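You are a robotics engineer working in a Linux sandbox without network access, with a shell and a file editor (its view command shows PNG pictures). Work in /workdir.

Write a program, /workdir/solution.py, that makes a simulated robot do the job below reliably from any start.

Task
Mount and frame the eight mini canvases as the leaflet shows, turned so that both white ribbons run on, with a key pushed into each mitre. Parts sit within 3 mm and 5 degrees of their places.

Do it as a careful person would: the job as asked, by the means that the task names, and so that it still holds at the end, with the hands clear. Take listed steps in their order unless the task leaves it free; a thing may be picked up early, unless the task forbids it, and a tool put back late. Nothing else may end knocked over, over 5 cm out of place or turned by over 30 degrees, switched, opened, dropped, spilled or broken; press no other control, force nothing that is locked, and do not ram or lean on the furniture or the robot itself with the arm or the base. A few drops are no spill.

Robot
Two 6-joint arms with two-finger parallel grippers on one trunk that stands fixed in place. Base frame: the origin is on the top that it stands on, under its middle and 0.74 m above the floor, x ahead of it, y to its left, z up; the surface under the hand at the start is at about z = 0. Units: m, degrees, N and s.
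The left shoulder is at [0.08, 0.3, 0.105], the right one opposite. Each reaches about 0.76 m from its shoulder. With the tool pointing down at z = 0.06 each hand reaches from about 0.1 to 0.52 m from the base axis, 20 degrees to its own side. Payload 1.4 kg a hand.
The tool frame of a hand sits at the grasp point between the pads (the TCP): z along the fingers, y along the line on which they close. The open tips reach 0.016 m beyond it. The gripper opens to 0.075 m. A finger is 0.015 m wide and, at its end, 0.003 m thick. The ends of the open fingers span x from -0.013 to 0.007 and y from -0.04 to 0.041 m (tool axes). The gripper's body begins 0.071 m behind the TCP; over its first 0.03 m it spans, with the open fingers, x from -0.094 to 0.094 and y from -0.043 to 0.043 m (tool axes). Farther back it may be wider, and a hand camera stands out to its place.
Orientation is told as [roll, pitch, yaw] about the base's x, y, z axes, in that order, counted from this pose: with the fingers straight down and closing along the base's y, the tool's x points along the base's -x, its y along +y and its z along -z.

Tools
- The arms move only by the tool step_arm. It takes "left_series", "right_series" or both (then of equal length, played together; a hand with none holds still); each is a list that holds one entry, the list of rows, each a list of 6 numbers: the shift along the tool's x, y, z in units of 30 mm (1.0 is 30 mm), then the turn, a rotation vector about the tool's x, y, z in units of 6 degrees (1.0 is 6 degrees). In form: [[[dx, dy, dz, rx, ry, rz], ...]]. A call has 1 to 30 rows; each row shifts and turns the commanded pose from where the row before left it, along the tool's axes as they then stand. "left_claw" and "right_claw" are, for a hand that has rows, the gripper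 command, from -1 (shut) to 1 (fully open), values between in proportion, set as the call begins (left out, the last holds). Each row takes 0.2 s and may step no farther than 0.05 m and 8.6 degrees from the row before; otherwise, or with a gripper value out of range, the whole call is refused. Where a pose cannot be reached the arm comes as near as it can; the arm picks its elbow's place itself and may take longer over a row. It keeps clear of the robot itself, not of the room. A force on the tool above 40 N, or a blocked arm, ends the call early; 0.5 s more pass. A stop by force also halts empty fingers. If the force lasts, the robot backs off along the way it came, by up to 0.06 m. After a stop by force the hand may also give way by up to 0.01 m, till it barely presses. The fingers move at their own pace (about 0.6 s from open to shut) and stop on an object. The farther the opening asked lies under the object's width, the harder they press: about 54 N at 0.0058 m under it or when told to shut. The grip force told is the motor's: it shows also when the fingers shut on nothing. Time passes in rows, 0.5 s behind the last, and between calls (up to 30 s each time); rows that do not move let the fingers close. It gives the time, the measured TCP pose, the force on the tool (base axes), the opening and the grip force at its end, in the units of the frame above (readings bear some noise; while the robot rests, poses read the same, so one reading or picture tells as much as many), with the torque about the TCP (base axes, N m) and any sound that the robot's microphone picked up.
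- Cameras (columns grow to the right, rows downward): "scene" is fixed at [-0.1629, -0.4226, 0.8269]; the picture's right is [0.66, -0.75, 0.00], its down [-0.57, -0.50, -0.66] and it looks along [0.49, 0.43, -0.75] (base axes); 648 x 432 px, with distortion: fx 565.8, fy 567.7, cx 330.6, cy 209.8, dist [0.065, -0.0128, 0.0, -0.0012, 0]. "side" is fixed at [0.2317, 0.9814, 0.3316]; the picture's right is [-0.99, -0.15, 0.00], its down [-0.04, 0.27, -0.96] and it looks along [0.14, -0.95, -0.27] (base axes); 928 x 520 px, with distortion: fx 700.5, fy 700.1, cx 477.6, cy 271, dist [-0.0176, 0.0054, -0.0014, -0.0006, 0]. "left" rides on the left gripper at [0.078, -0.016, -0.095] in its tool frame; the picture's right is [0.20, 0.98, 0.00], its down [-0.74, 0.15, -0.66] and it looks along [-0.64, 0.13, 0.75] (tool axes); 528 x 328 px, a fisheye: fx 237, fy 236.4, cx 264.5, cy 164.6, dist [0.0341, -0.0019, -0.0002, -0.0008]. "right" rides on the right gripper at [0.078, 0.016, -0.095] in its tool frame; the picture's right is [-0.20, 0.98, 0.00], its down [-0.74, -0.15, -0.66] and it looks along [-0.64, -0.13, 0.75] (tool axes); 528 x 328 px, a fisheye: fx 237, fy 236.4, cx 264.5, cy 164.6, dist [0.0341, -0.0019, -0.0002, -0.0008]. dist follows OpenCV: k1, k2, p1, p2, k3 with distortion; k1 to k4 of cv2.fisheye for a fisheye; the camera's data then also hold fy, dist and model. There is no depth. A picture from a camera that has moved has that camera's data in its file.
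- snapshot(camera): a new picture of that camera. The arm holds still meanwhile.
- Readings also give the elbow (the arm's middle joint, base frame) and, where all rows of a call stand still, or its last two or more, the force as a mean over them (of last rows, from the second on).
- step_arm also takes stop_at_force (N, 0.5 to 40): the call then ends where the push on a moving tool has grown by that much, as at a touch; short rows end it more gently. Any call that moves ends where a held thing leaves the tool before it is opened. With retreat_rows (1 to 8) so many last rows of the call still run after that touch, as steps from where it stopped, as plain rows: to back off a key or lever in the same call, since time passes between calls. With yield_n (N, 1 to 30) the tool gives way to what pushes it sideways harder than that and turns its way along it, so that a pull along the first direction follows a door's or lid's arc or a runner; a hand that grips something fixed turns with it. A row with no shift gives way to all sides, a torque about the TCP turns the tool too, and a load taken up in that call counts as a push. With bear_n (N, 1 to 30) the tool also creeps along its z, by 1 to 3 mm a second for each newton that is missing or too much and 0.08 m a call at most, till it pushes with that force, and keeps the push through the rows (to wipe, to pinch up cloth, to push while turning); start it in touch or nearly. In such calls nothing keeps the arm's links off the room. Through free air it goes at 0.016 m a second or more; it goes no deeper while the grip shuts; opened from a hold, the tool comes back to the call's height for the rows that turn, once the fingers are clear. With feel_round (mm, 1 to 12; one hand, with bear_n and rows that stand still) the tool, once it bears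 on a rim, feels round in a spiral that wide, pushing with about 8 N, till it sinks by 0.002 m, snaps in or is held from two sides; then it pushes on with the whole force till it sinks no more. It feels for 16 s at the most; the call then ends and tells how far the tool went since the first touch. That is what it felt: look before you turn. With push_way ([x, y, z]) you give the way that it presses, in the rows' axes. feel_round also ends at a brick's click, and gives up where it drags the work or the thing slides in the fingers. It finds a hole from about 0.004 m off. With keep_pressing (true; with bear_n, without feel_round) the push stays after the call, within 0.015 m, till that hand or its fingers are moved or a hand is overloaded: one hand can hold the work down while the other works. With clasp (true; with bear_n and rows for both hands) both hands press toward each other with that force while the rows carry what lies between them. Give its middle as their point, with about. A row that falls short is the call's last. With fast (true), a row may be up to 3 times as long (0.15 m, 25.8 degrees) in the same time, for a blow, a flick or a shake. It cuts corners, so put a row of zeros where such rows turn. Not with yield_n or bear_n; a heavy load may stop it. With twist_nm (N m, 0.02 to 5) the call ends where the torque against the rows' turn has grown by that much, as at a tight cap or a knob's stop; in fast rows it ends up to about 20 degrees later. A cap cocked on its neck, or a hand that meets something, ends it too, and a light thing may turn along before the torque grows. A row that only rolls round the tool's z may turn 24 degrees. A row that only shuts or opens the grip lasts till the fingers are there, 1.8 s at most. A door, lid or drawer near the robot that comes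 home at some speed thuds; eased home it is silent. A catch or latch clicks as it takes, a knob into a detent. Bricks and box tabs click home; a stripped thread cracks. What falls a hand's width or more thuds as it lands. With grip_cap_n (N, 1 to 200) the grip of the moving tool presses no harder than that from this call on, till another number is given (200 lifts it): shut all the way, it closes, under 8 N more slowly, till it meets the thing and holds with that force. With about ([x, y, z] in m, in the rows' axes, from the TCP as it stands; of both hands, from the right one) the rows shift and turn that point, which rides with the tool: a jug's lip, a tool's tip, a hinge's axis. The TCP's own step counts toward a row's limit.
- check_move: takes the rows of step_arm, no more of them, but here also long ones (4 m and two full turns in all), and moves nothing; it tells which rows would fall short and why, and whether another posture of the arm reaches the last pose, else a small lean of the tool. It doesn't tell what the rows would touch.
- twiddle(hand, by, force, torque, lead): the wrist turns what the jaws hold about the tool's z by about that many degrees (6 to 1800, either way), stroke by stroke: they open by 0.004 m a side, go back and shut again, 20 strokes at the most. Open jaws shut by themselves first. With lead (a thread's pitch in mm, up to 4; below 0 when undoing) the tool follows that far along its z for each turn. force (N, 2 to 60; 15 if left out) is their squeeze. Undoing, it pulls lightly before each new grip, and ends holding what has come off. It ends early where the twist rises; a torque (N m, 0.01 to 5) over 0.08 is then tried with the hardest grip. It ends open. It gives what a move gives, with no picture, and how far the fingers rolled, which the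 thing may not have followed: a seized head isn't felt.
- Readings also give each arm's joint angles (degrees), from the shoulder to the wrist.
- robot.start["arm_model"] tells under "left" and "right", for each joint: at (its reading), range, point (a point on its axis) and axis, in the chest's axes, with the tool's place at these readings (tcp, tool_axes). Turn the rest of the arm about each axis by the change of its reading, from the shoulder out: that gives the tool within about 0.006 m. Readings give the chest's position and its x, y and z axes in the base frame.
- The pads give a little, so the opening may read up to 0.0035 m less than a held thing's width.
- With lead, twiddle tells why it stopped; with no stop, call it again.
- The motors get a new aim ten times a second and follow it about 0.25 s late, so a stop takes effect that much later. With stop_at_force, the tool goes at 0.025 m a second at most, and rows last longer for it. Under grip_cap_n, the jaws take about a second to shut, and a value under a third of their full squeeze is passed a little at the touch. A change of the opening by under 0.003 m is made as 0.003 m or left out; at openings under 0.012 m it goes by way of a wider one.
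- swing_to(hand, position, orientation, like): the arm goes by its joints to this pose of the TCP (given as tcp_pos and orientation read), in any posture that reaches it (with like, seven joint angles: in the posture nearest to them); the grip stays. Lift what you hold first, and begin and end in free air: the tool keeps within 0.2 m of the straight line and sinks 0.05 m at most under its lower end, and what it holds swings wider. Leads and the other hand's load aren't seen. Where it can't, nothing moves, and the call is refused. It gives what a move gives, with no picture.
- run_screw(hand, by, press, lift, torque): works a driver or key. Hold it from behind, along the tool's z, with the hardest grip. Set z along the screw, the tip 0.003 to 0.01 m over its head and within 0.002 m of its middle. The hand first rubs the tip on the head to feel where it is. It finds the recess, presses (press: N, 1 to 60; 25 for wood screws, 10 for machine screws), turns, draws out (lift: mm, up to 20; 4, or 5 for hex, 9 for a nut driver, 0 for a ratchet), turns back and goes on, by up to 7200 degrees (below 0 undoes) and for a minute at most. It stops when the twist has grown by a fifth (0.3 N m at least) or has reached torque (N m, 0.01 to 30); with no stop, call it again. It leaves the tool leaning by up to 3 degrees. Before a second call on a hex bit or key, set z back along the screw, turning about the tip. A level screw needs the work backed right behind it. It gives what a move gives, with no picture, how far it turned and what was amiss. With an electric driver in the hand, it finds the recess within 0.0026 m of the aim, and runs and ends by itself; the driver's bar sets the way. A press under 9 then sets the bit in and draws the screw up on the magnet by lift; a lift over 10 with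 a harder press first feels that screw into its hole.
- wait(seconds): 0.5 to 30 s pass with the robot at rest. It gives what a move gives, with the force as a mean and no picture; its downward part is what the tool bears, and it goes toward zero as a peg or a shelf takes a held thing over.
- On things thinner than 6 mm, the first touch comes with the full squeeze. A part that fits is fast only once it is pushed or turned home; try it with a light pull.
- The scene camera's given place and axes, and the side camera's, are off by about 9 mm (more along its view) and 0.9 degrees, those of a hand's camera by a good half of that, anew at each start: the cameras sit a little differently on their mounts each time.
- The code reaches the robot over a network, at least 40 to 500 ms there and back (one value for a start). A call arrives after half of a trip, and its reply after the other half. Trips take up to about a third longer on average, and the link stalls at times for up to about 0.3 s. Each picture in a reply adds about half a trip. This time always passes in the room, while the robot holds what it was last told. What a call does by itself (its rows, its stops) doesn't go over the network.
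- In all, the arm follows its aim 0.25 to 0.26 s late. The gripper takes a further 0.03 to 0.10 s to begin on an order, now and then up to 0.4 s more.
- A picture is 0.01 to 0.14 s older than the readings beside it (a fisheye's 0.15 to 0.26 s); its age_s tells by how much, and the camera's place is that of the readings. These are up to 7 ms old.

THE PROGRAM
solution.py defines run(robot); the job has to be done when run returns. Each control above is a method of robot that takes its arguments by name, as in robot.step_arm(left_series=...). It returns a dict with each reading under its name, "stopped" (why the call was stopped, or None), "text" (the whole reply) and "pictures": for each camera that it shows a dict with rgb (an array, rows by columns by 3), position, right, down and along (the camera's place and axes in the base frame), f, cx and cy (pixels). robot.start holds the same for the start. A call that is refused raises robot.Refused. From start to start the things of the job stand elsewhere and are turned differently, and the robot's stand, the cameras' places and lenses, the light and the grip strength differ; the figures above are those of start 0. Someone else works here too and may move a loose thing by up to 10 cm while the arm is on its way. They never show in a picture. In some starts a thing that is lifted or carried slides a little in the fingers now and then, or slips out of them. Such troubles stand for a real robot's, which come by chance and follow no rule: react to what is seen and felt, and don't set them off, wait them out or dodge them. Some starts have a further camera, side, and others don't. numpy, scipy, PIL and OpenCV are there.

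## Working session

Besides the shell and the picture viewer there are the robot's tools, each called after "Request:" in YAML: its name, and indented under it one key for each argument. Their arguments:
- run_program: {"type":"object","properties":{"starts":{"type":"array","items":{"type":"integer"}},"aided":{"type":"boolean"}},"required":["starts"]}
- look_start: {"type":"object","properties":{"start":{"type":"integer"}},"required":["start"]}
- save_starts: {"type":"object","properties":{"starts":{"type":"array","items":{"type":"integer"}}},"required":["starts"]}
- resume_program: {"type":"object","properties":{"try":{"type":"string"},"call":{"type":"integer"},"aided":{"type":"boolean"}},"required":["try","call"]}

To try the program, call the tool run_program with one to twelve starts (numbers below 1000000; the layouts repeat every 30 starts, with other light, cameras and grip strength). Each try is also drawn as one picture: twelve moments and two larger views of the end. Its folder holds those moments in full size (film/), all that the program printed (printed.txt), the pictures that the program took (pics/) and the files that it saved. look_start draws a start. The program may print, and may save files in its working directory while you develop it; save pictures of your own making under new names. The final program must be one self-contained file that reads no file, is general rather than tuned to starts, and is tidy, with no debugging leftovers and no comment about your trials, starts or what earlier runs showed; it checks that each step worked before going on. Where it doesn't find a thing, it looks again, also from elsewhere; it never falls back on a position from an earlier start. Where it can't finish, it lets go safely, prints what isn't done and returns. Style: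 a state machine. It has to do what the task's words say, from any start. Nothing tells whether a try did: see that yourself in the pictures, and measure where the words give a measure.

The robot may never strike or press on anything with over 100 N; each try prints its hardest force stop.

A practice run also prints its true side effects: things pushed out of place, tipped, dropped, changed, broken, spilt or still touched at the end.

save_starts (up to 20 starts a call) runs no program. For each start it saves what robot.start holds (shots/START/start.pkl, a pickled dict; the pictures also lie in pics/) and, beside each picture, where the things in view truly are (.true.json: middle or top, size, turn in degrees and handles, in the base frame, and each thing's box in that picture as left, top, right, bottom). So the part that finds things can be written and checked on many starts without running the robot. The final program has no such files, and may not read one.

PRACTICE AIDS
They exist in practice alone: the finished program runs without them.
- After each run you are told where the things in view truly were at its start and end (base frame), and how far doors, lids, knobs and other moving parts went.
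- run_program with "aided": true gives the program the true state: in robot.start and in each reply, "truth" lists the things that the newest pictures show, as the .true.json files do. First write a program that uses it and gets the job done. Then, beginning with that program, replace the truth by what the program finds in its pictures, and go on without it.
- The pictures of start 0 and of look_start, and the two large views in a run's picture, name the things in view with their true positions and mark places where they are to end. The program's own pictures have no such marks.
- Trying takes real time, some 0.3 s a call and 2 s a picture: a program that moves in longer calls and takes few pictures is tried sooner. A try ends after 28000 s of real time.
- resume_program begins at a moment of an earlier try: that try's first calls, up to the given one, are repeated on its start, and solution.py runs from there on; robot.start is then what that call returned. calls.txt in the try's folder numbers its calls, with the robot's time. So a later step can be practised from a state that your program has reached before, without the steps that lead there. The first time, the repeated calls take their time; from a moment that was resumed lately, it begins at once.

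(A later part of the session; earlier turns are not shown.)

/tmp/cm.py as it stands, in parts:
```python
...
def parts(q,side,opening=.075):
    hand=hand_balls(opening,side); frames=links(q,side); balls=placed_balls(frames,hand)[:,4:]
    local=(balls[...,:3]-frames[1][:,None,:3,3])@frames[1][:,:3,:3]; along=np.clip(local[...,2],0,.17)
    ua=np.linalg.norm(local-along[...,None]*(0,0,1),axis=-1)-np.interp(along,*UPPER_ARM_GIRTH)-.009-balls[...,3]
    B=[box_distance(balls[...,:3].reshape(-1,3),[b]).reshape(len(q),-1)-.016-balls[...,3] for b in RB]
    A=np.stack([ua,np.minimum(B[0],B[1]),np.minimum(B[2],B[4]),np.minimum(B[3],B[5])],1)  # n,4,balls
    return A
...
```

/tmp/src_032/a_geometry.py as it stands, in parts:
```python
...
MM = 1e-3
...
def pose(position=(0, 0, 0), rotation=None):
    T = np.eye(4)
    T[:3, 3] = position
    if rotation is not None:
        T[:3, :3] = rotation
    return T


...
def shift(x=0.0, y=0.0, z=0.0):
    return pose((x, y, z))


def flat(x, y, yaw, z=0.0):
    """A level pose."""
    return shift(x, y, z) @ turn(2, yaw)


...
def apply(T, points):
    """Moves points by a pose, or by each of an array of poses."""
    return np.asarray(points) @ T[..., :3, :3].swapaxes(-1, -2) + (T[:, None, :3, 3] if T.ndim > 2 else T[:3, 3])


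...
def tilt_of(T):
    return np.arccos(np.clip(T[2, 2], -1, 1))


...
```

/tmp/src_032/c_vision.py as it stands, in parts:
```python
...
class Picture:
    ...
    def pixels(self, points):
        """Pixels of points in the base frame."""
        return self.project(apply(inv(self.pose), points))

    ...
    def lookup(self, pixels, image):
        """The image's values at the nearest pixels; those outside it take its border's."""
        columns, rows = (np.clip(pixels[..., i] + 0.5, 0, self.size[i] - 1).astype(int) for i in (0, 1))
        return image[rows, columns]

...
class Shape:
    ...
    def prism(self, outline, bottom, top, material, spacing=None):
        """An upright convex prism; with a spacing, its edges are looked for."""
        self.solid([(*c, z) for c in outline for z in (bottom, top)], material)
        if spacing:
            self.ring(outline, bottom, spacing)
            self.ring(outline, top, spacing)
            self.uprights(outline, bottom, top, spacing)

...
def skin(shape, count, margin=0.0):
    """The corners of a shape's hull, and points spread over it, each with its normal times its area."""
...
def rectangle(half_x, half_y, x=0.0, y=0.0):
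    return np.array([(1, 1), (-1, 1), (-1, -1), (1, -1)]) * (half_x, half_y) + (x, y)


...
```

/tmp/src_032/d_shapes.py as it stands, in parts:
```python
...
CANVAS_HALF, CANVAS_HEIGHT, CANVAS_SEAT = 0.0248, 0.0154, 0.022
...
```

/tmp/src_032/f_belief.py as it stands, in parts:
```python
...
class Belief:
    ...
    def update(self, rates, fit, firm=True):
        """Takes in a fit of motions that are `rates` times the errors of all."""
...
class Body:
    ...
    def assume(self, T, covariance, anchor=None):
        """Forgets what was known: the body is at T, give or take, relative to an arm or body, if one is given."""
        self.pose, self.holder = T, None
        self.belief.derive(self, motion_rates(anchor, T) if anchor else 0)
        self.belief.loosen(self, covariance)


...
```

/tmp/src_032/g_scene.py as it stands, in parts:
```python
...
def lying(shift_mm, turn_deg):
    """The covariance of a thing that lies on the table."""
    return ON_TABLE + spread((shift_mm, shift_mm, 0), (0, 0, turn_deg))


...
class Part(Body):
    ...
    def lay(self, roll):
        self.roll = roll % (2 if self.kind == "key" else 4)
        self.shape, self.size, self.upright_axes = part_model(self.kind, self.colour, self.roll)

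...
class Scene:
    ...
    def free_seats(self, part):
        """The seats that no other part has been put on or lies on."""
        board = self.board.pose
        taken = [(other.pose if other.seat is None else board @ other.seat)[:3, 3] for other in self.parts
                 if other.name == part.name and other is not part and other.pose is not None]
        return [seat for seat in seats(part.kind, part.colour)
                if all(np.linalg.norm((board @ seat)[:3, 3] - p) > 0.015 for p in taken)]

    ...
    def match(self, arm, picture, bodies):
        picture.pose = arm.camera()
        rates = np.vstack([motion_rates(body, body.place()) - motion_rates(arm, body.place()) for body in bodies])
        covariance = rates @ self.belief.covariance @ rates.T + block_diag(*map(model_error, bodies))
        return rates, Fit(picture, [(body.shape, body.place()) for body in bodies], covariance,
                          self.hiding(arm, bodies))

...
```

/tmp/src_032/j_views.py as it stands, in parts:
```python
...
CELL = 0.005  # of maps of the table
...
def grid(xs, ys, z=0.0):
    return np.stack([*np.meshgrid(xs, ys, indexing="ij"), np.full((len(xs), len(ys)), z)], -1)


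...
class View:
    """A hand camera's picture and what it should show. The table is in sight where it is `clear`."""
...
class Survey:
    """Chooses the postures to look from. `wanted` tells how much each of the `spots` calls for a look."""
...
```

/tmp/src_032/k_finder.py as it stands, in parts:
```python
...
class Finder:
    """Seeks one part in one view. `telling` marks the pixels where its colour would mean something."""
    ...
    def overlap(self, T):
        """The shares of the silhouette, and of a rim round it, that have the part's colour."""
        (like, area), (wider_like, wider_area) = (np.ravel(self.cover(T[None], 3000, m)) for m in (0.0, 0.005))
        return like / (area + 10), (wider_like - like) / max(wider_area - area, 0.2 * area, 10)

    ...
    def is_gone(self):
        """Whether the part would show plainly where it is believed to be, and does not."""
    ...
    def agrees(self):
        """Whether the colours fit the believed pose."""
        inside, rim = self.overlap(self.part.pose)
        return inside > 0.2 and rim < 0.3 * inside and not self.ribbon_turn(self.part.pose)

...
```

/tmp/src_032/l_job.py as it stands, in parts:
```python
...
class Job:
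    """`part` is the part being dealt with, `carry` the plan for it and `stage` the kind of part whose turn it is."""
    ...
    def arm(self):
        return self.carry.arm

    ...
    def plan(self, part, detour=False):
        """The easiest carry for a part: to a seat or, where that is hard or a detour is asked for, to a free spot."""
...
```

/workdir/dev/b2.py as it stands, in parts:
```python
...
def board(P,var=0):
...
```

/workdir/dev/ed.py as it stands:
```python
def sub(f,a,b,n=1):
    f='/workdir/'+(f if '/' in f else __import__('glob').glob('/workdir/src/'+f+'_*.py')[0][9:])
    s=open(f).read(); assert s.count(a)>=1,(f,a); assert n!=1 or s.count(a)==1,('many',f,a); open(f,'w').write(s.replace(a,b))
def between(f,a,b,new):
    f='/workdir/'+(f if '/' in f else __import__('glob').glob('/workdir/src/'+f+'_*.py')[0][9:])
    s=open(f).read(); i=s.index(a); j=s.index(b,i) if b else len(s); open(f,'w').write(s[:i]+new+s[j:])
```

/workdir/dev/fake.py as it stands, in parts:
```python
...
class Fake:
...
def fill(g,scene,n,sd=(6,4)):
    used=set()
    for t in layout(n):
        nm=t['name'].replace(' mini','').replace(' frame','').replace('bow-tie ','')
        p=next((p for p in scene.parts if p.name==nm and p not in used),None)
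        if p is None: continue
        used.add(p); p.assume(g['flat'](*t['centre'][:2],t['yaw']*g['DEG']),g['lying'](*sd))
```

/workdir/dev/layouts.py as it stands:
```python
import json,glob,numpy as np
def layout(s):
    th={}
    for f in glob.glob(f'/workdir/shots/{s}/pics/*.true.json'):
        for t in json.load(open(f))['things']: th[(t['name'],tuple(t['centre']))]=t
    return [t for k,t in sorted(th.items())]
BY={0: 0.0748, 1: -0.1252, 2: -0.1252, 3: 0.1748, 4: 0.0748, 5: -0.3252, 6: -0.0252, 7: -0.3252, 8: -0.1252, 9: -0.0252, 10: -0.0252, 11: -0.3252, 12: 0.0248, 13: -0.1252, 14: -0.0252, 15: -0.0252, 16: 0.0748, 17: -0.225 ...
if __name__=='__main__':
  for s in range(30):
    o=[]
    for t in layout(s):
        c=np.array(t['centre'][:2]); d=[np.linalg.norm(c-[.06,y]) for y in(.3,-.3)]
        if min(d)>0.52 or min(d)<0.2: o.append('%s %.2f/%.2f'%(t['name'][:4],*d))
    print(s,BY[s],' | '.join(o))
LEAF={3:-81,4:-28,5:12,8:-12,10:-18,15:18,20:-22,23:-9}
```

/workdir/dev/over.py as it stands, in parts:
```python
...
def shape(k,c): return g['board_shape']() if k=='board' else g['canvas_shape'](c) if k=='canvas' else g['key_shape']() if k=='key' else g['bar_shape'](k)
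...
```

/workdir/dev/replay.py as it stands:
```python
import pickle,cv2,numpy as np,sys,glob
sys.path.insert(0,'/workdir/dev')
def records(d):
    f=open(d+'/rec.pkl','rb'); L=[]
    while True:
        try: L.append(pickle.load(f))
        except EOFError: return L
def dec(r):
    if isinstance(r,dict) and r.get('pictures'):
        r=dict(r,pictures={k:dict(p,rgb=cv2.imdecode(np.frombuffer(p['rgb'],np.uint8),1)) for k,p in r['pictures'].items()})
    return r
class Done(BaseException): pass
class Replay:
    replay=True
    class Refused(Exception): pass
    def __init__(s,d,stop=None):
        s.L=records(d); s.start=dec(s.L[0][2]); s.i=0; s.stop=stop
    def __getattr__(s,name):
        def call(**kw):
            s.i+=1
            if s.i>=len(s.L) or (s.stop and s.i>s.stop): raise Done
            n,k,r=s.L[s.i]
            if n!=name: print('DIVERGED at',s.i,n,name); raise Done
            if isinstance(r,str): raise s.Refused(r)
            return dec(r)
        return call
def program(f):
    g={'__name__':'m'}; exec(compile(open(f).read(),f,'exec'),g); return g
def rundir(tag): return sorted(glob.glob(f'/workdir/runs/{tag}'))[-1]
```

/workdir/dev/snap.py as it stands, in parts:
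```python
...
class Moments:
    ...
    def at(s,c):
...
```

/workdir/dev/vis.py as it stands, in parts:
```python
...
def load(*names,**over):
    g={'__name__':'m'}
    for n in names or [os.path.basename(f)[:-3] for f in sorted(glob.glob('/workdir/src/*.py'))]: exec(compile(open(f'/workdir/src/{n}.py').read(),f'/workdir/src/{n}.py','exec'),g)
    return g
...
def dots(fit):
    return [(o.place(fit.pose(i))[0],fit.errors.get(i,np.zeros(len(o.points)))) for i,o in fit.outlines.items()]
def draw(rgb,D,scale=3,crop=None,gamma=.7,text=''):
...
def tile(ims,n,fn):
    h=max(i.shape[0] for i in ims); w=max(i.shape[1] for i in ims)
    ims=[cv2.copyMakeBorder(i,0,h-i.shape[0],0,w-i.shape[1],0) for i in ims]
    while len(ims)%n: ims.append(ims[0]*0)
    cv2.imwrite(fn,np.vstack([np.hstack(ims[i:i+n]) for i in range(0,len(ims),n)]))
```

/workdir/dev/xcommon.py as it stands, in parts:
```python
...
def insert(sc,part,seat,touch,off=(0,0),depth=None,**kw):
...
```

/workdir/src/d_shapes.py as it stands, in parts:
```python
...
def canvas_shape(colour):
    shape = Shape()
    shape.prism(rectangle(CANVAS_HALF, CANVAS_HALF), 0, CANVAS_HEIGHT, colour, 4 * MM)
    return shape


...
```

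```bash
cd /workdir/dev; export OMP_NUM_THREADS=1 OPENBLAS_NUM_THREADS=1; (timeout 1500 python snap.py 033_start243 > /tmp/snap243.txt 2>&1 &); cat fake.py; cat > /tmp/fd.py <<'E'
import sys; sys.path.insert(0,'/workdir/dev')
from fake import *
import time
g=load(); globals().update(g)
s=int(sys.argv[1])
R=Fake(s); j=Job(R); sc=j.scene; sc.board.assume(flat(.321,BY[s],0),lying(10,1)); sc.leaflet_places=(LEAF.get(s,0)+np.array([-3,3]))*MM; fill(g,sc,s)
j.survey=sv=Survey.__new__(Survey); sv.scene=sc; sv.map=grid(np.arange(-0.05, 0.75, CELL), np.arange(-0.9, 0.9, CELL)); sv.bare=sv.map[...,1]<BY[s]+.6
for p in sc.parts[:8]:
    T0=p.pose; o=[]; t=time.time()
    p.lay(2); p.detours=p.setbacks=0
    for step in range(6):
        c=j.plan(p)
        if not np.isfinite(c.cost): o.append('XX'); break
        pit=np.degrees(np.arccos(np.clip(-(p.pose@c.grip)[2,2],-1,1))); pit2=np.degrees(np.arccos(np.clip(-(c.goal@c.grip)[2,2],-1,1)))
        o.append('%s%.1f r%d p%d>%d (%.2f %.2f t%d)'%(c.arm.name[0],c.cost,p.roll,pit,pit2,*c.goal[:2,3],np.degrees(tilt_of(c.goal))))
        if c.seat is not None: break
        way=int(np.sign(c.goal[2,1].round(3)))*(p.roll>0); T=c.goal; (_,half,height)=p.size
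        T=flat(*apply(T,(0,-way*half,0))[:2],np.arctan2(T[1,0],T[0,0]))@shift(y=-way*height/2)
        p.lay(p.roll+way); p.pose=T; p.detours=0 if way else p.detours+1
    print(p.name,T0[:2,3].round(2),' | '.join(o),'%.0fs'%(time.time()-t),flush=True)
    p.lay(0); p.seat=sc.free_seats(p)[0]; p.pose=sc.board.pose@p.seat
E
python /tmp/fd.py 3
```

```text
import sys; sys.path.insert(0,'/workdir/dev')
from vis import *
from layouts import layout,BY,LEAF
class Fake:
    class Refused(Exception): pass
    def __init__(s,n): s.start=pickle.load(open(f'/workdir/shots/{n}/start.pkl','rb'))
def true_by(n):
    L=[t for t in layout(n) if t['name']=='long frame bar']
    return BY[n]
def fill(g,scene,n,sd=(6,4)):
    used=set()
    for t in layout(n):
        nm=t['name'].replace(' mini','').replace(' frame','').replace('bow-tie ','')
        p=next((p for p in scene.parts if p.name==nm and p not in used),None)
        if p is None: continue
        used.add(p); p.assume(g['flat'](*t['centre'][:2],t['yaw']*g['DEG']),g['lying'](*sd))
purple canvas [ 0.34 -0.08] l10.3 r2 p36>45 (0.26 -0.06 t82) | l9.4 r3 p10>37 (0.23 -0.05 t27) | l0.3 r0 p0>0 (0.35 0.27 t0) 18s
blue canvas [0.65 0.4 ] l11.3 r2 p43>39 (0.23 -0.09 t82) | r9.4 r1 p4>22 (0.23 -0.05 t27) | l0.0 r0 p0>0 (0.35 0.21 t0) 11s
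teal canvas [ 0.49 -0.08] r10.2 r2 p36>46 (0.26 -0.06 t82) | l9.4 r3 p10>37 (0.23 -0.05 t27) | l0.3 r0 p0>0 (0.35 0.14 t0) 16s
green canvas [0.13 0.44] l10.9 r2 p31>50 (0.38 -0.06 t82) | r9.5 r3 p10>28 (0.26 -0.06 t27) | l0.0 r0 p0>0 (0.35 0.08 t0) 16s
pink canvas [0.37 0.45] l15.5 r2 p0>0 (0.26 -0.06 t0) | r10.5 r2 p31>50 (0.23 -0.09 t82) | r9.4 r1 p4>22 (0.23 -0.05 t27) | l0.0 r0 p0>0 (0.29 0.27 t0) 26s
red canvas [0.11 0.02] r10.2 r2 p31>50 (0.26 -0.06 t82) | l9.4 r3 p10>37 (0.23 -0.05 t27) | l0.3 r0 p0>0 (0.29 0.21 t0) 22s
orange canvas [0.26 0.45] l10.5 r2 p31>50 (0.23 -0.09 t82) | r9.4 r1 p4>22 (0.23 -0.05 t27) | l0.0 r0 p0>0 (0.29 0.14 t0) 17s
yellow canvas [ 0.34 -0.19] r10.2 r2 p31>50 (0.26 -0.06 t82) | l9.4 r3 p10>37 (0.23 -0.05 t27) | l0.3 r0 p0>0 (0.29 0.08 t0) 19s
```

```bash
cd /workdir/dev; export OMP_NUM_THREADS=1 OPENBLAS_NUM_THREADS=1; python - <<'E'
from ed import *
sub('d','''    shape.prism(rectangle(CANVAS_HALF, CANVAS_HALF), 0, CANVAS_HEIGHT, colour, 4 * MM)
''','''    shape.prism(rectangle(CANVAS_HALF, CANVAS_HALF), 0, CANVAS_HEIGHT, colour, 4 * MM)
    shape.prism(rectangle(CANVAS_HALF, CANVAS_HALF), -0.01 * MM, 0, "pale")
''')
E
for i in $(seq 55); do [ -s /tmp/snap243.txt ] && break; sleep 10; done; cat /tmp/snap243.txt
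```

```text
033_start243 274
```

```bash
cd /workdir/dev; export OMP_NUM_THREADS=1 OPENBLAS_NUM_THREADS=1; cat > /tmp/t.py <<'E'
import sys; sys.path.insert(0,'/workdir/dev')
from snap import *
from vis import *
g=load(); globals().update(g)
np.set_printoptions(precision=2,suppress=True,linewidth=200)
M=Moments(g,'033_start243'); ims=[]
for c in (350,352,354,379,381,461,463,491,493,523,525):
    if c not in M.S: print(c,'none'); continue
    sc,arm,pic,part,st=M.at(c); part=sc.parts[0]
    if part.pose is None: continue
    _,fit=sc.match(arm,pic,[part]); v=View(sc,arm,pic); F=Finder(v,part)
    u=pic.pixels(apply(part.pose,skin(part.shape,150)[1])); h=pic.lookup(u,v.hsv)
    print(c,st['stack'],'share',fit.shares,'overlap',np.array(F.overlap(part.pose)),'gone',F.is_gone(),'agrees',F.agrees(),'hsv',np.percentile(h,[25,50,75],axis=0).T.ravel(),'tell',pic.lookup(u,F.telling).mean())
    ims.append(draw((pic.rgb*(0.5+0.5*F.telling[...,None])),dots(fit),1.1,(0,0,528,328),text=str(c)))
tile(ims,3,'/workdir/v/a.png')
sc,arm,pic,part,st=M.at(240); v=View(sc,arm,pic); print(v.hsv[160:195:3,445:480:3,0].round()); print(v.hsv[160:195:3,445:480:3,1]); print(v.hsv[160:195:3,445:480:3,2])
E
python /tmp/t.py
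```

```text
350 ['take_in', 'approach'] share [0.78] overlap [0.43 0.04] gone False agrees True hsv [267.   279.38 297.09   0.26   0.37   0.43   0.57   1.09   1.33] tell 1.0
352 ['look', 'descend'] share [0.79] overlap [ 0.34 -0.  ] gone False agrees True hsv [268.85 285.55 302.31   0.26   0.33   0.47   0.51   0.96   1.35] tell 1.0
354 ['take_in', 'descend'] share [0.61] overlap [0.12 0.01] gone True agrees False hsv [275.4  296.08 306.32   0.16   0.26   0.47   0.42   0.59   1.22] tell 0.9466666666666667
379 ['look', 'descend'] share [0.82] overlap [0.34 0.01] gone False agrees True hsv [268.2  286.62 301.43   0.25   0.32   0.47   0.49   0.92   1.34] tell 1.0
381 ['take_in', 'descend'] share [0.68] overlap [ 0.18 -0.  ] gone True agrees False hsv [272.04 291.11 304.21   0.18   0.25   0.47   0.45   0.77   1.29] tell 0.9533333333333334
461 ['look', 'descend'] share [0.81] overlap [0.31 0.02] gone False agrees True hsv [269.12 287.86 301.95   0.24   0.32   0.48   0.52   0.87   1.32] tell 1.0
463 ['take_in', 'descend'] share [0.6] overlap [0.11 0.01] gone True agrees False hsv [275.17 297.1  305.75   0.15   0.24   0.47   0.45   0.62   1.24] tell 0.98
491 ['look', 'descend'] share [0.62] overlap [0.41 0.03] gone False agrees True hsv [266.46 277.97 300.63   0.28   0.36   0.46   0.57   0.96   1.19] tell 1.0
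493 ['take_in', 'descend'] share [0.62] overlap [0.19 0.01] gone True agrees False hsv [268.34 290.48 303.36   0.17   0.26   0.47   0.54   0.72   1.04] tell 1.0
523 ['look', 'descend'] share [0.65] overlap [0.44 0.01] gone False agrees True hsv [266.11 275.92 299.42   0.27   0.37   0.44   0.58   1.04   1.21] tell 1.0
525 ['take_in', 'descend'] share [0.61] overlap [0.28 0.01] gone False agrees True hsv [268.05 288.13 303.04   0.21   0.28   0.48   0.52   0.8    1.13] tell 1.0
[[213. 209. 210. 208.  45.  34.  34.  34.  34.  34.  35. 196.]
 [214. 209. 209. 212.  36.  34.  34.  33.  33.  33.  34.  51.]
 [213. 209. 212. 221.  32.  34.  33.  33.  34.  34.  34.  33.]
 [212. 212. 215.  32.  34.  33.  33.  35.  34.  33.  34.  34.]
 [212. 214.  30.  33.  33.  32.  33.  34.  33.  35.  34.  33.]
 [214. 244.  34.  34.  34.  33.  33.  33.  34.  33.  33.  34.]
 [233.  32.  34.  31.  32.  33.  33.  33.  32.  33.  34.  33.]
 [ 32.  34.  34.  31.  33.  32.  32.  31.  31.  33.  34.  32.]
 [ 30.  35.  34.  33.  32.  31.  32.  31.  32.  33.  33.  42.]
 [243.  32.  34.  33.  33.  33.  31.  32.  33.  34.  29. 183.]
 [228. 311.  33.  34.  33.  32.  32.  34.  34.  33. 222. 178.]
 [224. 229.  16.  35.  34.  34.  33.  33.  34.  53. 212. 146.]]
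[[0.02 0.19 0.46 0.21 0.03 0.34 0.45 0.55 0.45 0.41 0.16 0.02]
 [0.14 0.66 0.74 0.63 0.18 0.45 0.48 0.54 0.49 0.46 0.34 0.03]
 [0.51 0.76 0.71 0.14 0.4  0.47 0.47 0.46 0.54 0.46 0.45 0.22]
 [0.77 0.75 0.43 0.35 0.46 0.47 0.46 0.45 0.5  0.53 0.46 0.39]
 [0.76 0.65 0.22 0.46 0.49 0.48 0.47 0.46 0.44 0.52 0.48 0.46]
 [0.72 0.06 0.43 0.49 0.5  0.49 0.48 0.46 0.48 0.55 0.56 0.45]
 [0.17 0.4  0.47 0.51 0.5  0.49 0.48 0.48 0.54 0.56 0.48 0.4 ]
 [0.3  0.44 0.53 0.49 0.5  0.5  0.47 0.54 0.56 0.53 0.43 0.22]
 [0.29 0.42 0.45 0.52 0.51 0.49 0.55 0.54 0.56 0.44 0.32 0.04]
 [0.16 0.32 0.43 0.47 0.51 0.53 0.55 0.55 0.46 0.38 0.09 0.02]
 [0.26 0.08 0.36 0.43 0.48 0.56 0.56 0.49 0.41 0.18 0.   0.02]
 [0.09 0.28 0.14 0.39 0.43 0.56 0.51 0.43 0.26 0.01 0.02 0.01]]
[[0.75 0.67 0.54 0.72 0.89 1.21 1.19 0.81 1.25 1.24 0.89 0.85]
 [0.72 0.52 0.59 0.6  0.84 1.23 0.92 0.63 0.93 1.25 1.15 0.84]
 [0.6  0.6  0.64 0.66 1.22 1.13 0.87 0.75 0.64 1.12 1.22 0.99]
 [0.62 0.67 0.64 1.15 1.2  0.99 0.92 0.85 0.66 0.72 1.22 1.18]
 [0.77 0.72 1.01 1.23 0.99 0.94 0.91 0.83 0.73 0.59 0.98 1.22]
 [0.73 0.79 1.18 1.02 0.93 0.9  0.88 0.82 0.61 0.54 0.68 1.2 ]
 [0.7  1.18 1.08 0.87 0.93 0.89 0.83 0.69 0.53 0.56 0.96 1.19]
 [1.24 1.23 0.83 0.82 0.87 0.86 0.79 0.54 0.56 0.79 1.18 0.97]
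 [1.13 1.28 1.1  0.76 0.78 0.81 0.56 0.56 0.69 1.21 1.06 0.85]
 [0.61 1.25 1.27 0.98 0.69 0.59 0.52 0.63 1.05 1.14 0.85 0.86]
 [0.63 0.68 1.28 1.21 0.78 0.48 0.57 0.92 1.17 0.88 0.83 0.86]
 [0.59 0.63 0.86 1.24 1.12 0.57 0.75 1.15 0.92 0.79 0.84 0.87]]
```

View /workdir/v/a.png

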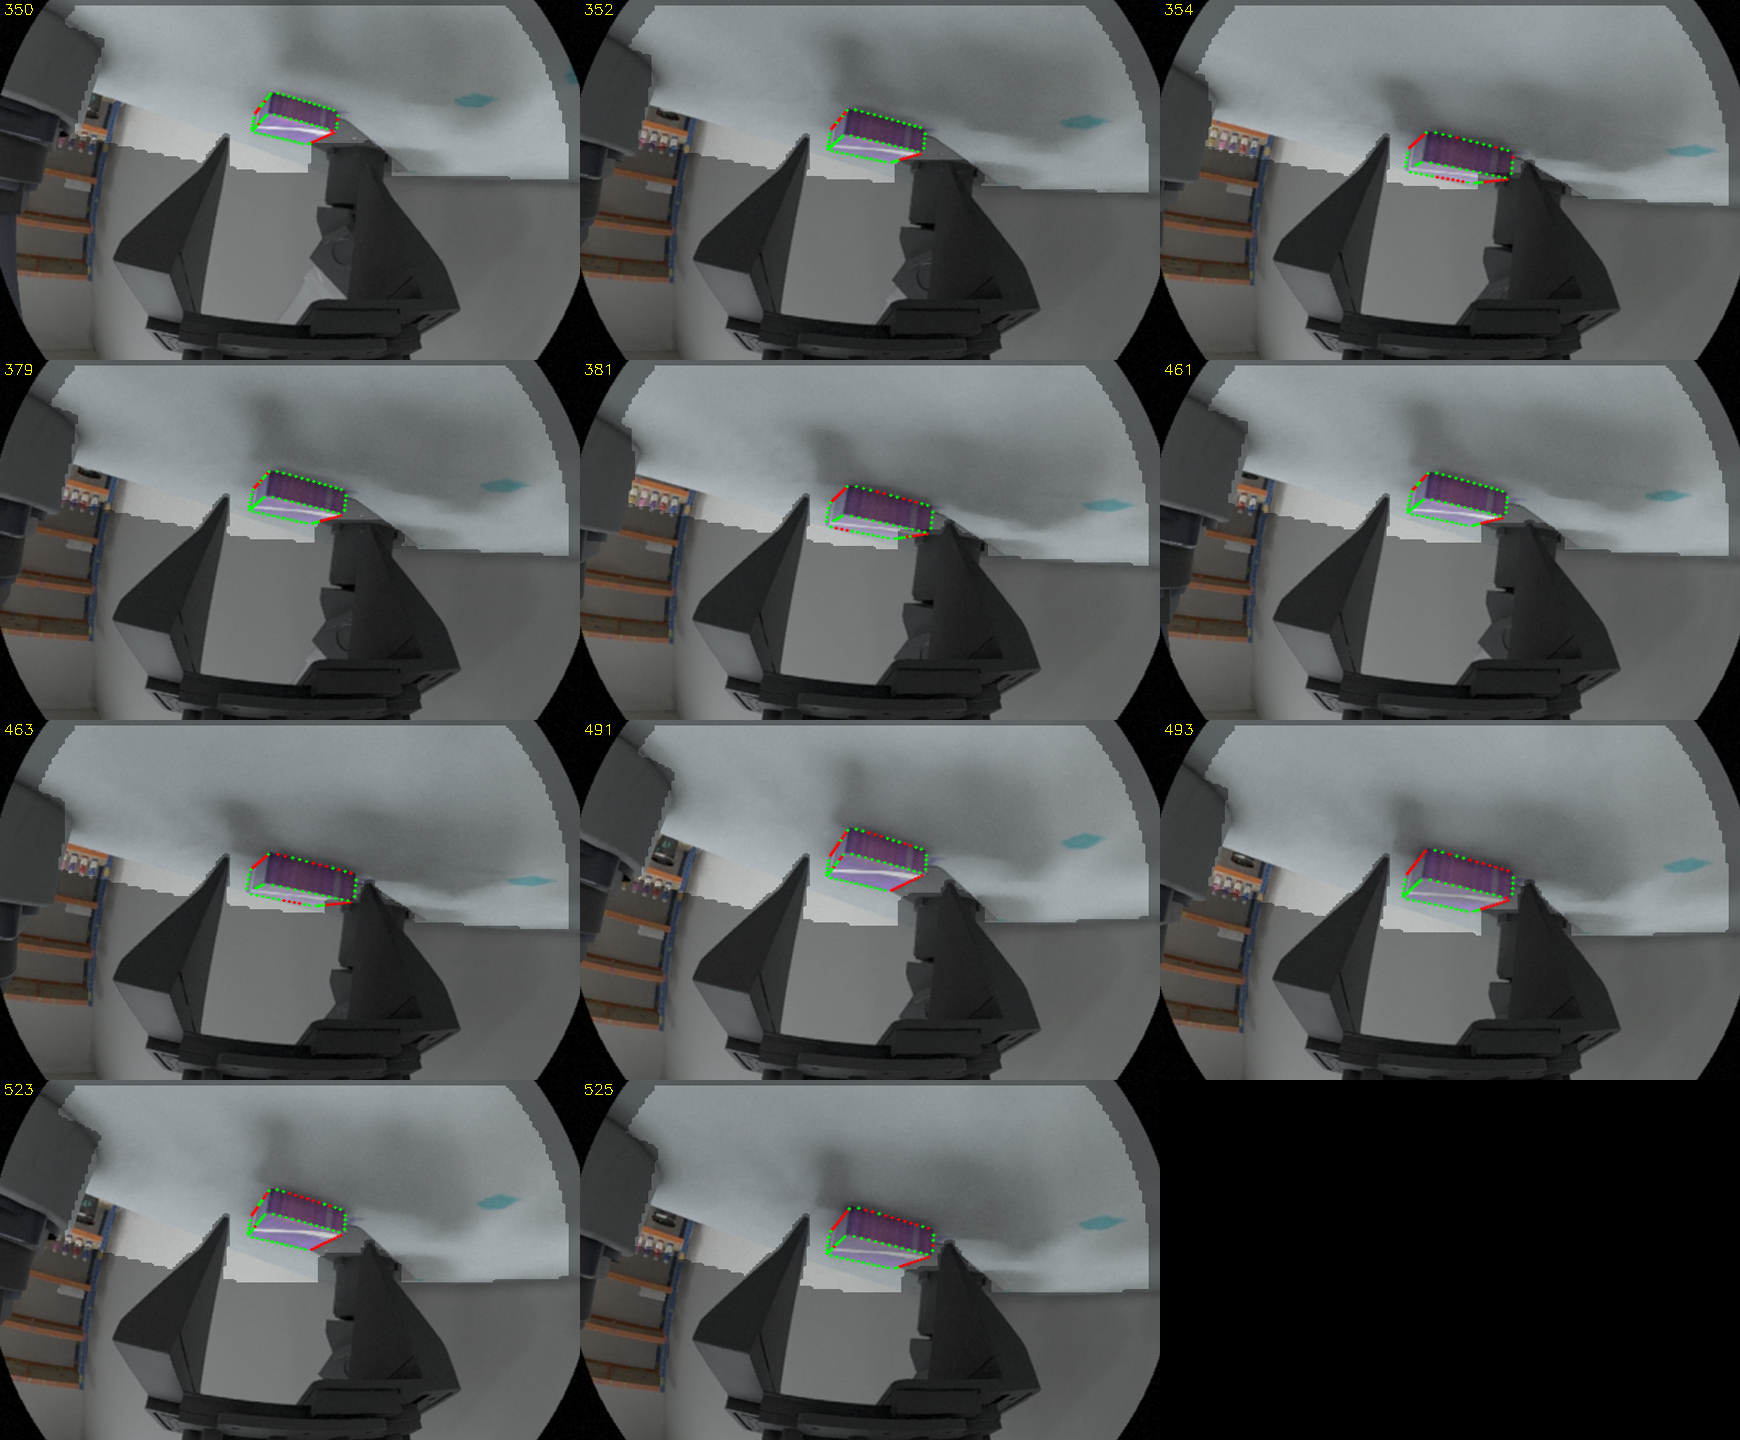

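```bash
cd /workdir; wc -l src/*; cat src/k_finder.py
```

```text
   117 src/a_geometry.py
    76 src/b_kinematics.py
   375 src/c_vision.py
   166 src/d_shapes.py
   206 src/e_arm.py
    82 src/f_belief.py
   188 src/g_scene.py
   364 src/h_planner.py
   116 src/i_hands.py
   213 src/j_views.py
   259 src/k_finder.py
   532 src/l_job.py
  2694 total
# --------------------------------------------------------------------------------------
# Finding parts by their colours and silhouettes
# --------------------------------------------------------------------------------------

TINTS = {  # hue and its tolerance (degrees), least and most saturation, most brightness (the table's is 1)
    "purple": (267, 22, 0.22, 2, 9), "blue": (222, 18, 0.25, 2, 9), "teal": (182, 18, 0.25, 2, 9),
    "green": (112, 28, 0.22, 2, 9), "pink": (330, 18, 0.18, 2, 9), "red": (0, 11, 0.3, 2, 9),
    "orange": (22, 8, 0.4, 2, 9), "yellow": (53, 11, 0.3, 2, 9),
    "bar": (31.5, 7, 0.27, 0.68, 9), "key": (18, 12, 0.12, 0.52, 0.95),
}
FALLEN = spread(4, 6)  # the covariance of a part that may lie anyhow


def likeness(hsv, material, leeway=1.0):
    """How much colours are like a material's, from 0 to 1."""
    hue, tolerance, least, most, brightest = TINTS[material]
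    tests = ((leeway * tolerance - abs(wrap(hsv[..., 0] - hue, 360))) / (0.6 * tolerance),
             (hsv[..., 1] - least) / 0.1, (leeway * most - hsv[..., 1]) / 0.1, (brightest - hsv[..., 2]) / 0.2)
    return np.clip(np.minimum.reduce(tests) + 0.5, 0, 1)


def resting(poses, points, boxes):
    """The poses, raised or lowered till the points rest on the table or on level boxes."""
    points = apply(poses, points)
    ground = np.zeros(points.shape[:2])
    for T, half in boxes:
        over = (abs((points - T[:3, 3]) @ T[:3, :2]) < half[:2]).all(-1)
        ground = np.maximum(ground, over * (T[2, 3] + half[2]))
    poses[:, 2, 3] += (ground - points[..., 2]).max(1)
    return poses


class Finder:
    """Seeks one part in one view. `telling` marks the pixels where its colour would mean something."""

    def __init__(self, view, part):
        self.view, self.part, self.picture, self.scene = view, part, view.picture, view.scene
        self.depth, expected = view.foreseen(but=part)
        self.telling = view.clear & ~grown(view.enlarged(likeness(expected, part.material, 1.6) > 0.3), 3)
        self.like = likeness(view.hsv, part.material) * self.telling

    def cover(self, poses, count, margin=0.0):
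        """For the silhouette at each pose: its area in the part's colour and its telling area, in pixels."""
        _, points, normals = skin(self.part.shape, count, margin)
        seen = inv(self.picture.pose) @ poses
        points, normals = apply(seen, points), normals @ seen[:, :3, :3].swapaxes(1, 2)
        areas = np.maximum(-(points * normals).sum(-1), 0) / (points ** 2).sum(-1) ** 1.5 * self.picture.focal.prod()
        pixels = self.picture.project(points)
        return [(areas * self.picture.lookup(pixels, image)).sum(1) for image in (self.like, self.telling)]

    def overlap(self, T):
        """The shares of the silhouette, and of a rim round it, that have the part's colour."""
        (like, area), (wider_like, wider_area) = (np.ravel(self.cover(T[None], 3000, m)) for m in (0.0, 0.005))
        return like / (area + 10), (wider_like - like) / max(wider_area - area, 0.2 * area, 10)

    def patch(self, T, points):
        """The share of these points that tell anything, and the share of those that have the part's colour."""
        pixels = self.picture.pixels(apply(T, points.reshape(-1, 3)))
        telling, like = (self.picture.lookup(pixels, image) for image in (self.telling, self.like))
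        return telling.mean(), like.sum() / max(telling.sum(), 1)

    def in_sight(self, T):
        """Whether enough of the part would show to tell what it is. Of a long bar one end will do."""
        points = skin(self.part.shape, 3000, 0.005)[1]
        ends = [self.patch(T, points[points[:, 0] * sign > 0.75 * self.part.size[0]])[0] > 0.55 for sign in (1, -1)]
        shown = self.patch(T, points)[0]
        return shown > 0.55 and all(ends) or self.part.kind == "long bar" and shown > 0.68 and any(ends)

    def ends_there(self, T, least):
        """Whether the part's colour is seen to stop at so many of its ends, and to go on at none."""
        (x, y, height), stops = self.part.size, []
        for sign in (1, -1):
            patches = [self.patch(T, grid(sign * (x + np.linspace(0.002, 0.012, 5)), np.linspace(-y, y, 7), z))
                       for z in (0, height)]
            if any(shown > 0.5 for shown, _ in patches):
                stops.append(any(shown > 0.5 and like < 0.3 for shown, like in patches))
        return all(stops) and len(stops) >= least

    def is_gone(self):
        """Whether the part would show plainly where it is believed to be, and does not."""
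        T, eye = self.part.pose, self.picture.pose[:3, 3]
        points = apply(T, skin(self.part.shape, 150)[1])
        pixels, distances = self.picture.pixels(points), np.linalg.norm(points - eye, axis=1)
        unhidden = self.picture.lookup(pixels, self.view.enlarged(self.depth)) > distances - 0.01
        plain = unhidden & self.picture.lookup(pixels, self.telling) & (distances < 0.3)
        return plain.mean() > 0.6 and self.overlap(T)[0] < 0.2

    def agrees(self):
        """Whether the colours fit the believed pose."""
        inside, rim = self.overlap(self.part.pose)
        return inside > 0.2 and rim < 0.3 * inside and not self.ribbon_turn(self.part.pose)

    def blobs(self):
        """For each patch of the part's colour that could be it, the rays (base frame) through its pixels."""
        mask = cv2.morphologyEx((self.like > 0.5).astype(np.uint8), cv2.MORPH_CLOSE,
                                np.ones((9, 9) if self.part.colour else (1, 1), np.uint8))
        count, labels, stats, _ = cv2.connectedComponentsWithStats(mask)
        eye = self.picture.pose[:3, 3]
        for label in sorted(range(1, count), key=lambda i: -stats[i, cv2.CC_STAT_AREA])[:12]:
            rays = self.picture.rays(np.argwhere(labels == label)[:, ::-1]) @ self.picture.pose[:3, :3].T
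            distances = eye[2] / np.maximum(-rays[:, 2], 0.1)
            size = (distances ** 2).sum() / self.picture.focal.prod() / (4 * self.part.size[0] * self.part.size[1])
            if len(rays) > 45 and 0.25 < size < 7 and np.median(distances) < 0.45:
                yield rays

    def best_pose(self, rays, fallen):
        """The pose whose silhouette best covers a patch, found by random trials that narrow down."""
        chance, eye, (half, _, height) = np.random.default_rng(0), self.picture.pose[:3, 3], self.part.size
        count, n, centre = 160 if half > 0.05 else 90, 900 if fallen else 350, shift(z=height / 2)
        rays = rays[chance.integers(len(rays), size=(2, n))]
        ends = eye + rays * ((height / 2 + fallen * chance.uniform(0, 0.035, n) - eye[2]) / rays[..., 2])[..., None]
        along = ends[1] - ends[0]
        poses = from_vectors(ends.mean(0), np.arctan2(along[:, 1:2], along[:, :1]) * (0, 0, 1))
        poses = poses @ from_vectors(chance.normal(size=(n, 1)) * (0.25 * half, 0, 0), np.zeros((n, 3)))
        boxes = [box for box in Room(self.scene, self.view.arm, [self.part]).low
                 if fallen and box_distance(ends[0, :40], [box]).min() < half + 0.02]
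        support = np.vstack(skin(self.part.shape, 150)[:2]) - centre[:3, 3]
        roll, pitch = fallen * (0.12 if half > 0.05 else 0.3), fallen * 0.005 / half
        steps = np.array([0.12 * half + 0.002, 0.004, 0.004, roll, pitch, 0.005 / half])
        for scale in (1.0, 0.7, 0.5, 0.3, 0.2, 0.1):
            poses = resting(poses, support, boxes)
            like, area = self.cover(poses @ inv(centre), count)
            faults = (area - 2 * like) / (like.max() + 1) + 4 * poses[:, 2, 3] + (poses[:, 2, 2] < np.cos(48 * DEG))
            best = poses[np.argsort(faults)[:10]]
            trials = chance.normal(size=(n // 2, 6)) * steps * scale
            trials[:, 5] += np.pi * (chance.random(n // 2) < 0.2)
            parents = best[chance.integers(10, size=n // 2)]
            poses = np.vstack([best, parents @ from_vectors(trials[:, :3], trials[:, 3:])])
        return best[0] @ inv(centre)

    def ribbon_turn(self, T):
        """By how much a canvas's pose has to be turned to have its ribbon where it shows; None if that is unclear."""
        if not self.part.colour or self.part.roll:
            return 0
        steps = np.linspace(-21, 21, 22)
        spots = grid(steps, steps, CANVAS_HEIGHT / MM)
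        middle = np.polyval(np.polyfit((-25, 0, 25), RIBBONS[self.part.colour], 2), spots[..., 0])
        ribbon, scores = np.exp(-0.5 * ((spots[..., 1] - middle) / 3.5) ** 2), []
        for quarter in range(4):
            pixels = self.picture.pixels(apply(T @ turn(2, quarter * np.pi / 2), spots * MM))
            shown = self.picture.lookup(pixels, self.view.clear)
            if shown.mean() < 0.6:
                return None
            scores.append(np.corrcoef(ribbon[shown], -self.picture.lookup(pixels, self.view.hsv)[shown][:, 1])[0, 1])
        second, best = np.sort(scores)[-2:]
        return np.argmax(scores) * np.pi / 2 if best > 0.5 and best > second + 0.15 else None

    def face_turn(self, T):
        """The like for a canvas that stands on edge, to have its painted face where it shows."""
        face = grid(*[np.linspace(-0.015, 0.015, 5)] * 2, CANVAS_HEIGHT)
        for angle in (0, np.pi):
            axes = T @ turn(2, angle) @ self.part.upright_axes
            if unit(apply(inv(axes), self.picture.pose[:3, 3]))[2] > 0.3 and min(self.patch(axes, face)) > 0.55:
                return angle
        return None

    def slot_votes(self):
        """How plainly a bar's ends show the slots in the face that is believed to have them; below 0 in the other."""
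        slot = flat(BAR_MITRE[self.part.kind], 0, 135 * DEG) @ shift(y=SLOT_INSET)
        spots = np.vstack([apply(slot, grid(np.linspace(4, 9.5, 4), np.linspace(-3, 3, 4)).reshape(-1, 3) * MM),
                           grid(slot[0, 3] - np.linspace(20, 30, 4) * MM, np.linspace(-8, 8, 4) * MM).reshape(-1, 3)])
        T, eye, votes = self.part.pose @ self.part.upright_axes, self.picture.pose[:3, 3], 0
        for end, face in itertools.product((1, -1), repeat=2):
            points = apply(T, spots * (end, 1, 1) + (0, 0, BAR_HEIGHT * (face > 0)))
            pixels, distance = self.picture.pixels(points), np.linalg.norm(eye - points[0])
            shown = self.picture.lookup(pixels, self.view.clear & self.view.enlarged(self.depth > distance - 0.005))
            if shown.all() and distance < 0.33 and face * unit(eye - points[0]) @ T[:3, 2] > 0.62:
                inside, beside = self.picture.sample(pixels.reshape(2, -1, 2))
                wood = np.median(beside, 0)
                contrast = np.percentile(np.linalg.norm(inside - wood, axis=1), 75) / np.linalg.norm(wood)
                votes += face * np.clip((contrast - 0.24) / 0.1, -1, 1)
        return votes

    def mitre_votes(self):
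        """By how many edge points a bar's mitres match better than they would if it lay end for end."""
        part, votes = self.part, 0
        for sign, T in ((1, part.pose), (-1, part.pose @ turn(2, np.pi))):
            fit = Fit(self.picture, [(part.shape, T)], FALLEN / 4, self.scene.hiding(self.view.arm, [part]))
            for outline in fit.outlines.values():
                votes += sign * ((abs(fit.errors[0]) < 1) & (abs(outline.points[:, 0]) > part.size[0] - 0.03)).sum()
        return votes

    def orient_bar(self, fallen):
        """Only its mitres tell which way round a bar lies, and only its slots which way up a fallen one does."""
        part = self.part
        mitres = np.inf if part.roll % 2 else self.mitre_votes()
        if mitres < -15:
            part.turn_round()
        elif mitres > 12 and part.votes < 3:
            part.votes += self.slot_votes() if fallen else 1
        if part.votes < (-0.5 if part.seat is None else -2.5):
            part.turn_over()

    def fitted(self, T, covariance):
        """The pose that the picture's edges give near T, and the share of the outline that they confirm."""
        self.part.assume(T, covariance)
        _, fit = self.scene.match(self.view.arm, self.picture, [self.part])
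        self.part.pose = None
        return fit.pose(), fit.shares[0]

    def is_convincing(self, T, share, level, in_sight):
        (inside, rim), room = self.overlap(T), Room(self.scene, self.view.arm)
        if not level and box_distance(apply(T, skin(self.part.shape, 150)[1]), room.low + room.tall).min() > 0.006:
            return False  # it would lean on nothing
        ends = in_sight * (1 if self.part.kind == "long bar" else 2)
        if self.part.material == "bar" and not (inside > (0.88 if level else 0.75) and self.ends_there(T, ends)):
            return False
        if self.part.material == "bar" and not level and share > 0.68:
            return True
        if level and box_distance(apply(T, [(0, 0, 0.005)]), room.low)[0] < 0:
            return False
        return inside > 0.55 and rim < (0.2 if self.part.kind == "key" else 0.35) and share > (0.7 if level else 0.55)

    def candidates(self, fallen):
        """A fallen bar may lie among others, so that only its edges tell where it ends."""
        is_bar = self.part.material == "bar"
        for rays in self.blobs():
            T, covariance = self.best_pose(rays, fallen), FALLEN
            (inside, rim), in_sight, level = self.overlap(T), self.in_sight(T), lies_flat(T)
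            if inside < 0.55 or rim > 0.6 or not (in_sight or fallen and is_bar):
                continue
            if level:
                T, covariance = flat(*T[:2, 3], yaw_of(T)), lying(3, 0.3 / self.part.size[0] ** 0.7)
            guesses = [T @ flat(slide, 0, flip) for flip in (0, np.pi)[:1 + is_bar]
                       for slide in ((0,) if in_sight else np.arange(-0.036, 0.04, 0.012))]
            T, share = max((self.fitted(guess, covariance) for guess in guesses), key=lambda fit: fit[1])
            angle = self.face_turn(T) if self.part.colour and self.part.roll else self.ribbon_turn(T)
            if angle is not None and self.is_convincing(T, share, level, in_sight):
                yield T @ turn(2, angle), covariance, share

    def on_seats(self):
        """A fallen part may have slid onto one of its seats, where its silhouette tells little."""
        part, covariance = self.part, spread(1, 1)
        top = grid(*(np.linspace(-0.5, 0.5, 7) * half for half in part.size[:2]), part.size[2]).reshape(-1, 3)
        for seat in self.scene.free_seats(part):
            points = apply(self.scene.board.pose @ seat, top)
            colours = self.picture.lookup(self.picture.pixels(points), self.view.hsv)
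            if (self.view.shows(points) * likeness(colours, part.material)).mean() > 0.6:
                T, share = self.fitted(self.scene.board.pose @ seat, covariance)
                if share > 0.7 and self.ribbon_turn(T) == 0:
                    yield T, covariance, share

    def find(self, fallen=False):
        """Tells whether the view shows the part; if so, the belief takes it in. A fallen one may lie anyhow."""
        part = self.part
        part.pose = None
        part.lay(0)
        found = [(share + 0.1, 0, T, covariance) for T, covariance, share in (self.on_seats() if fallen else ())]
        for roll in (0,) if not fallen else (0, 1, 3) if part.material == "bar" else (0, 1):
            part.lay(roll)
            for tilted in {False, fallen}:
                found += [(share + 0.05 * lies_flat(T), roll, T, covariance)
                          for T, covariance, share in self.candidates(tilted)]
        if found:
            _, roll, T, covariance = max(found, key=lambda candidate: candidate[0])
            part.lay(roll)
            part.assume(T, covariance)
            self.scene.observe(self.view.arm, self.picture, [part], least=0.4)
        return bool(found)
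```

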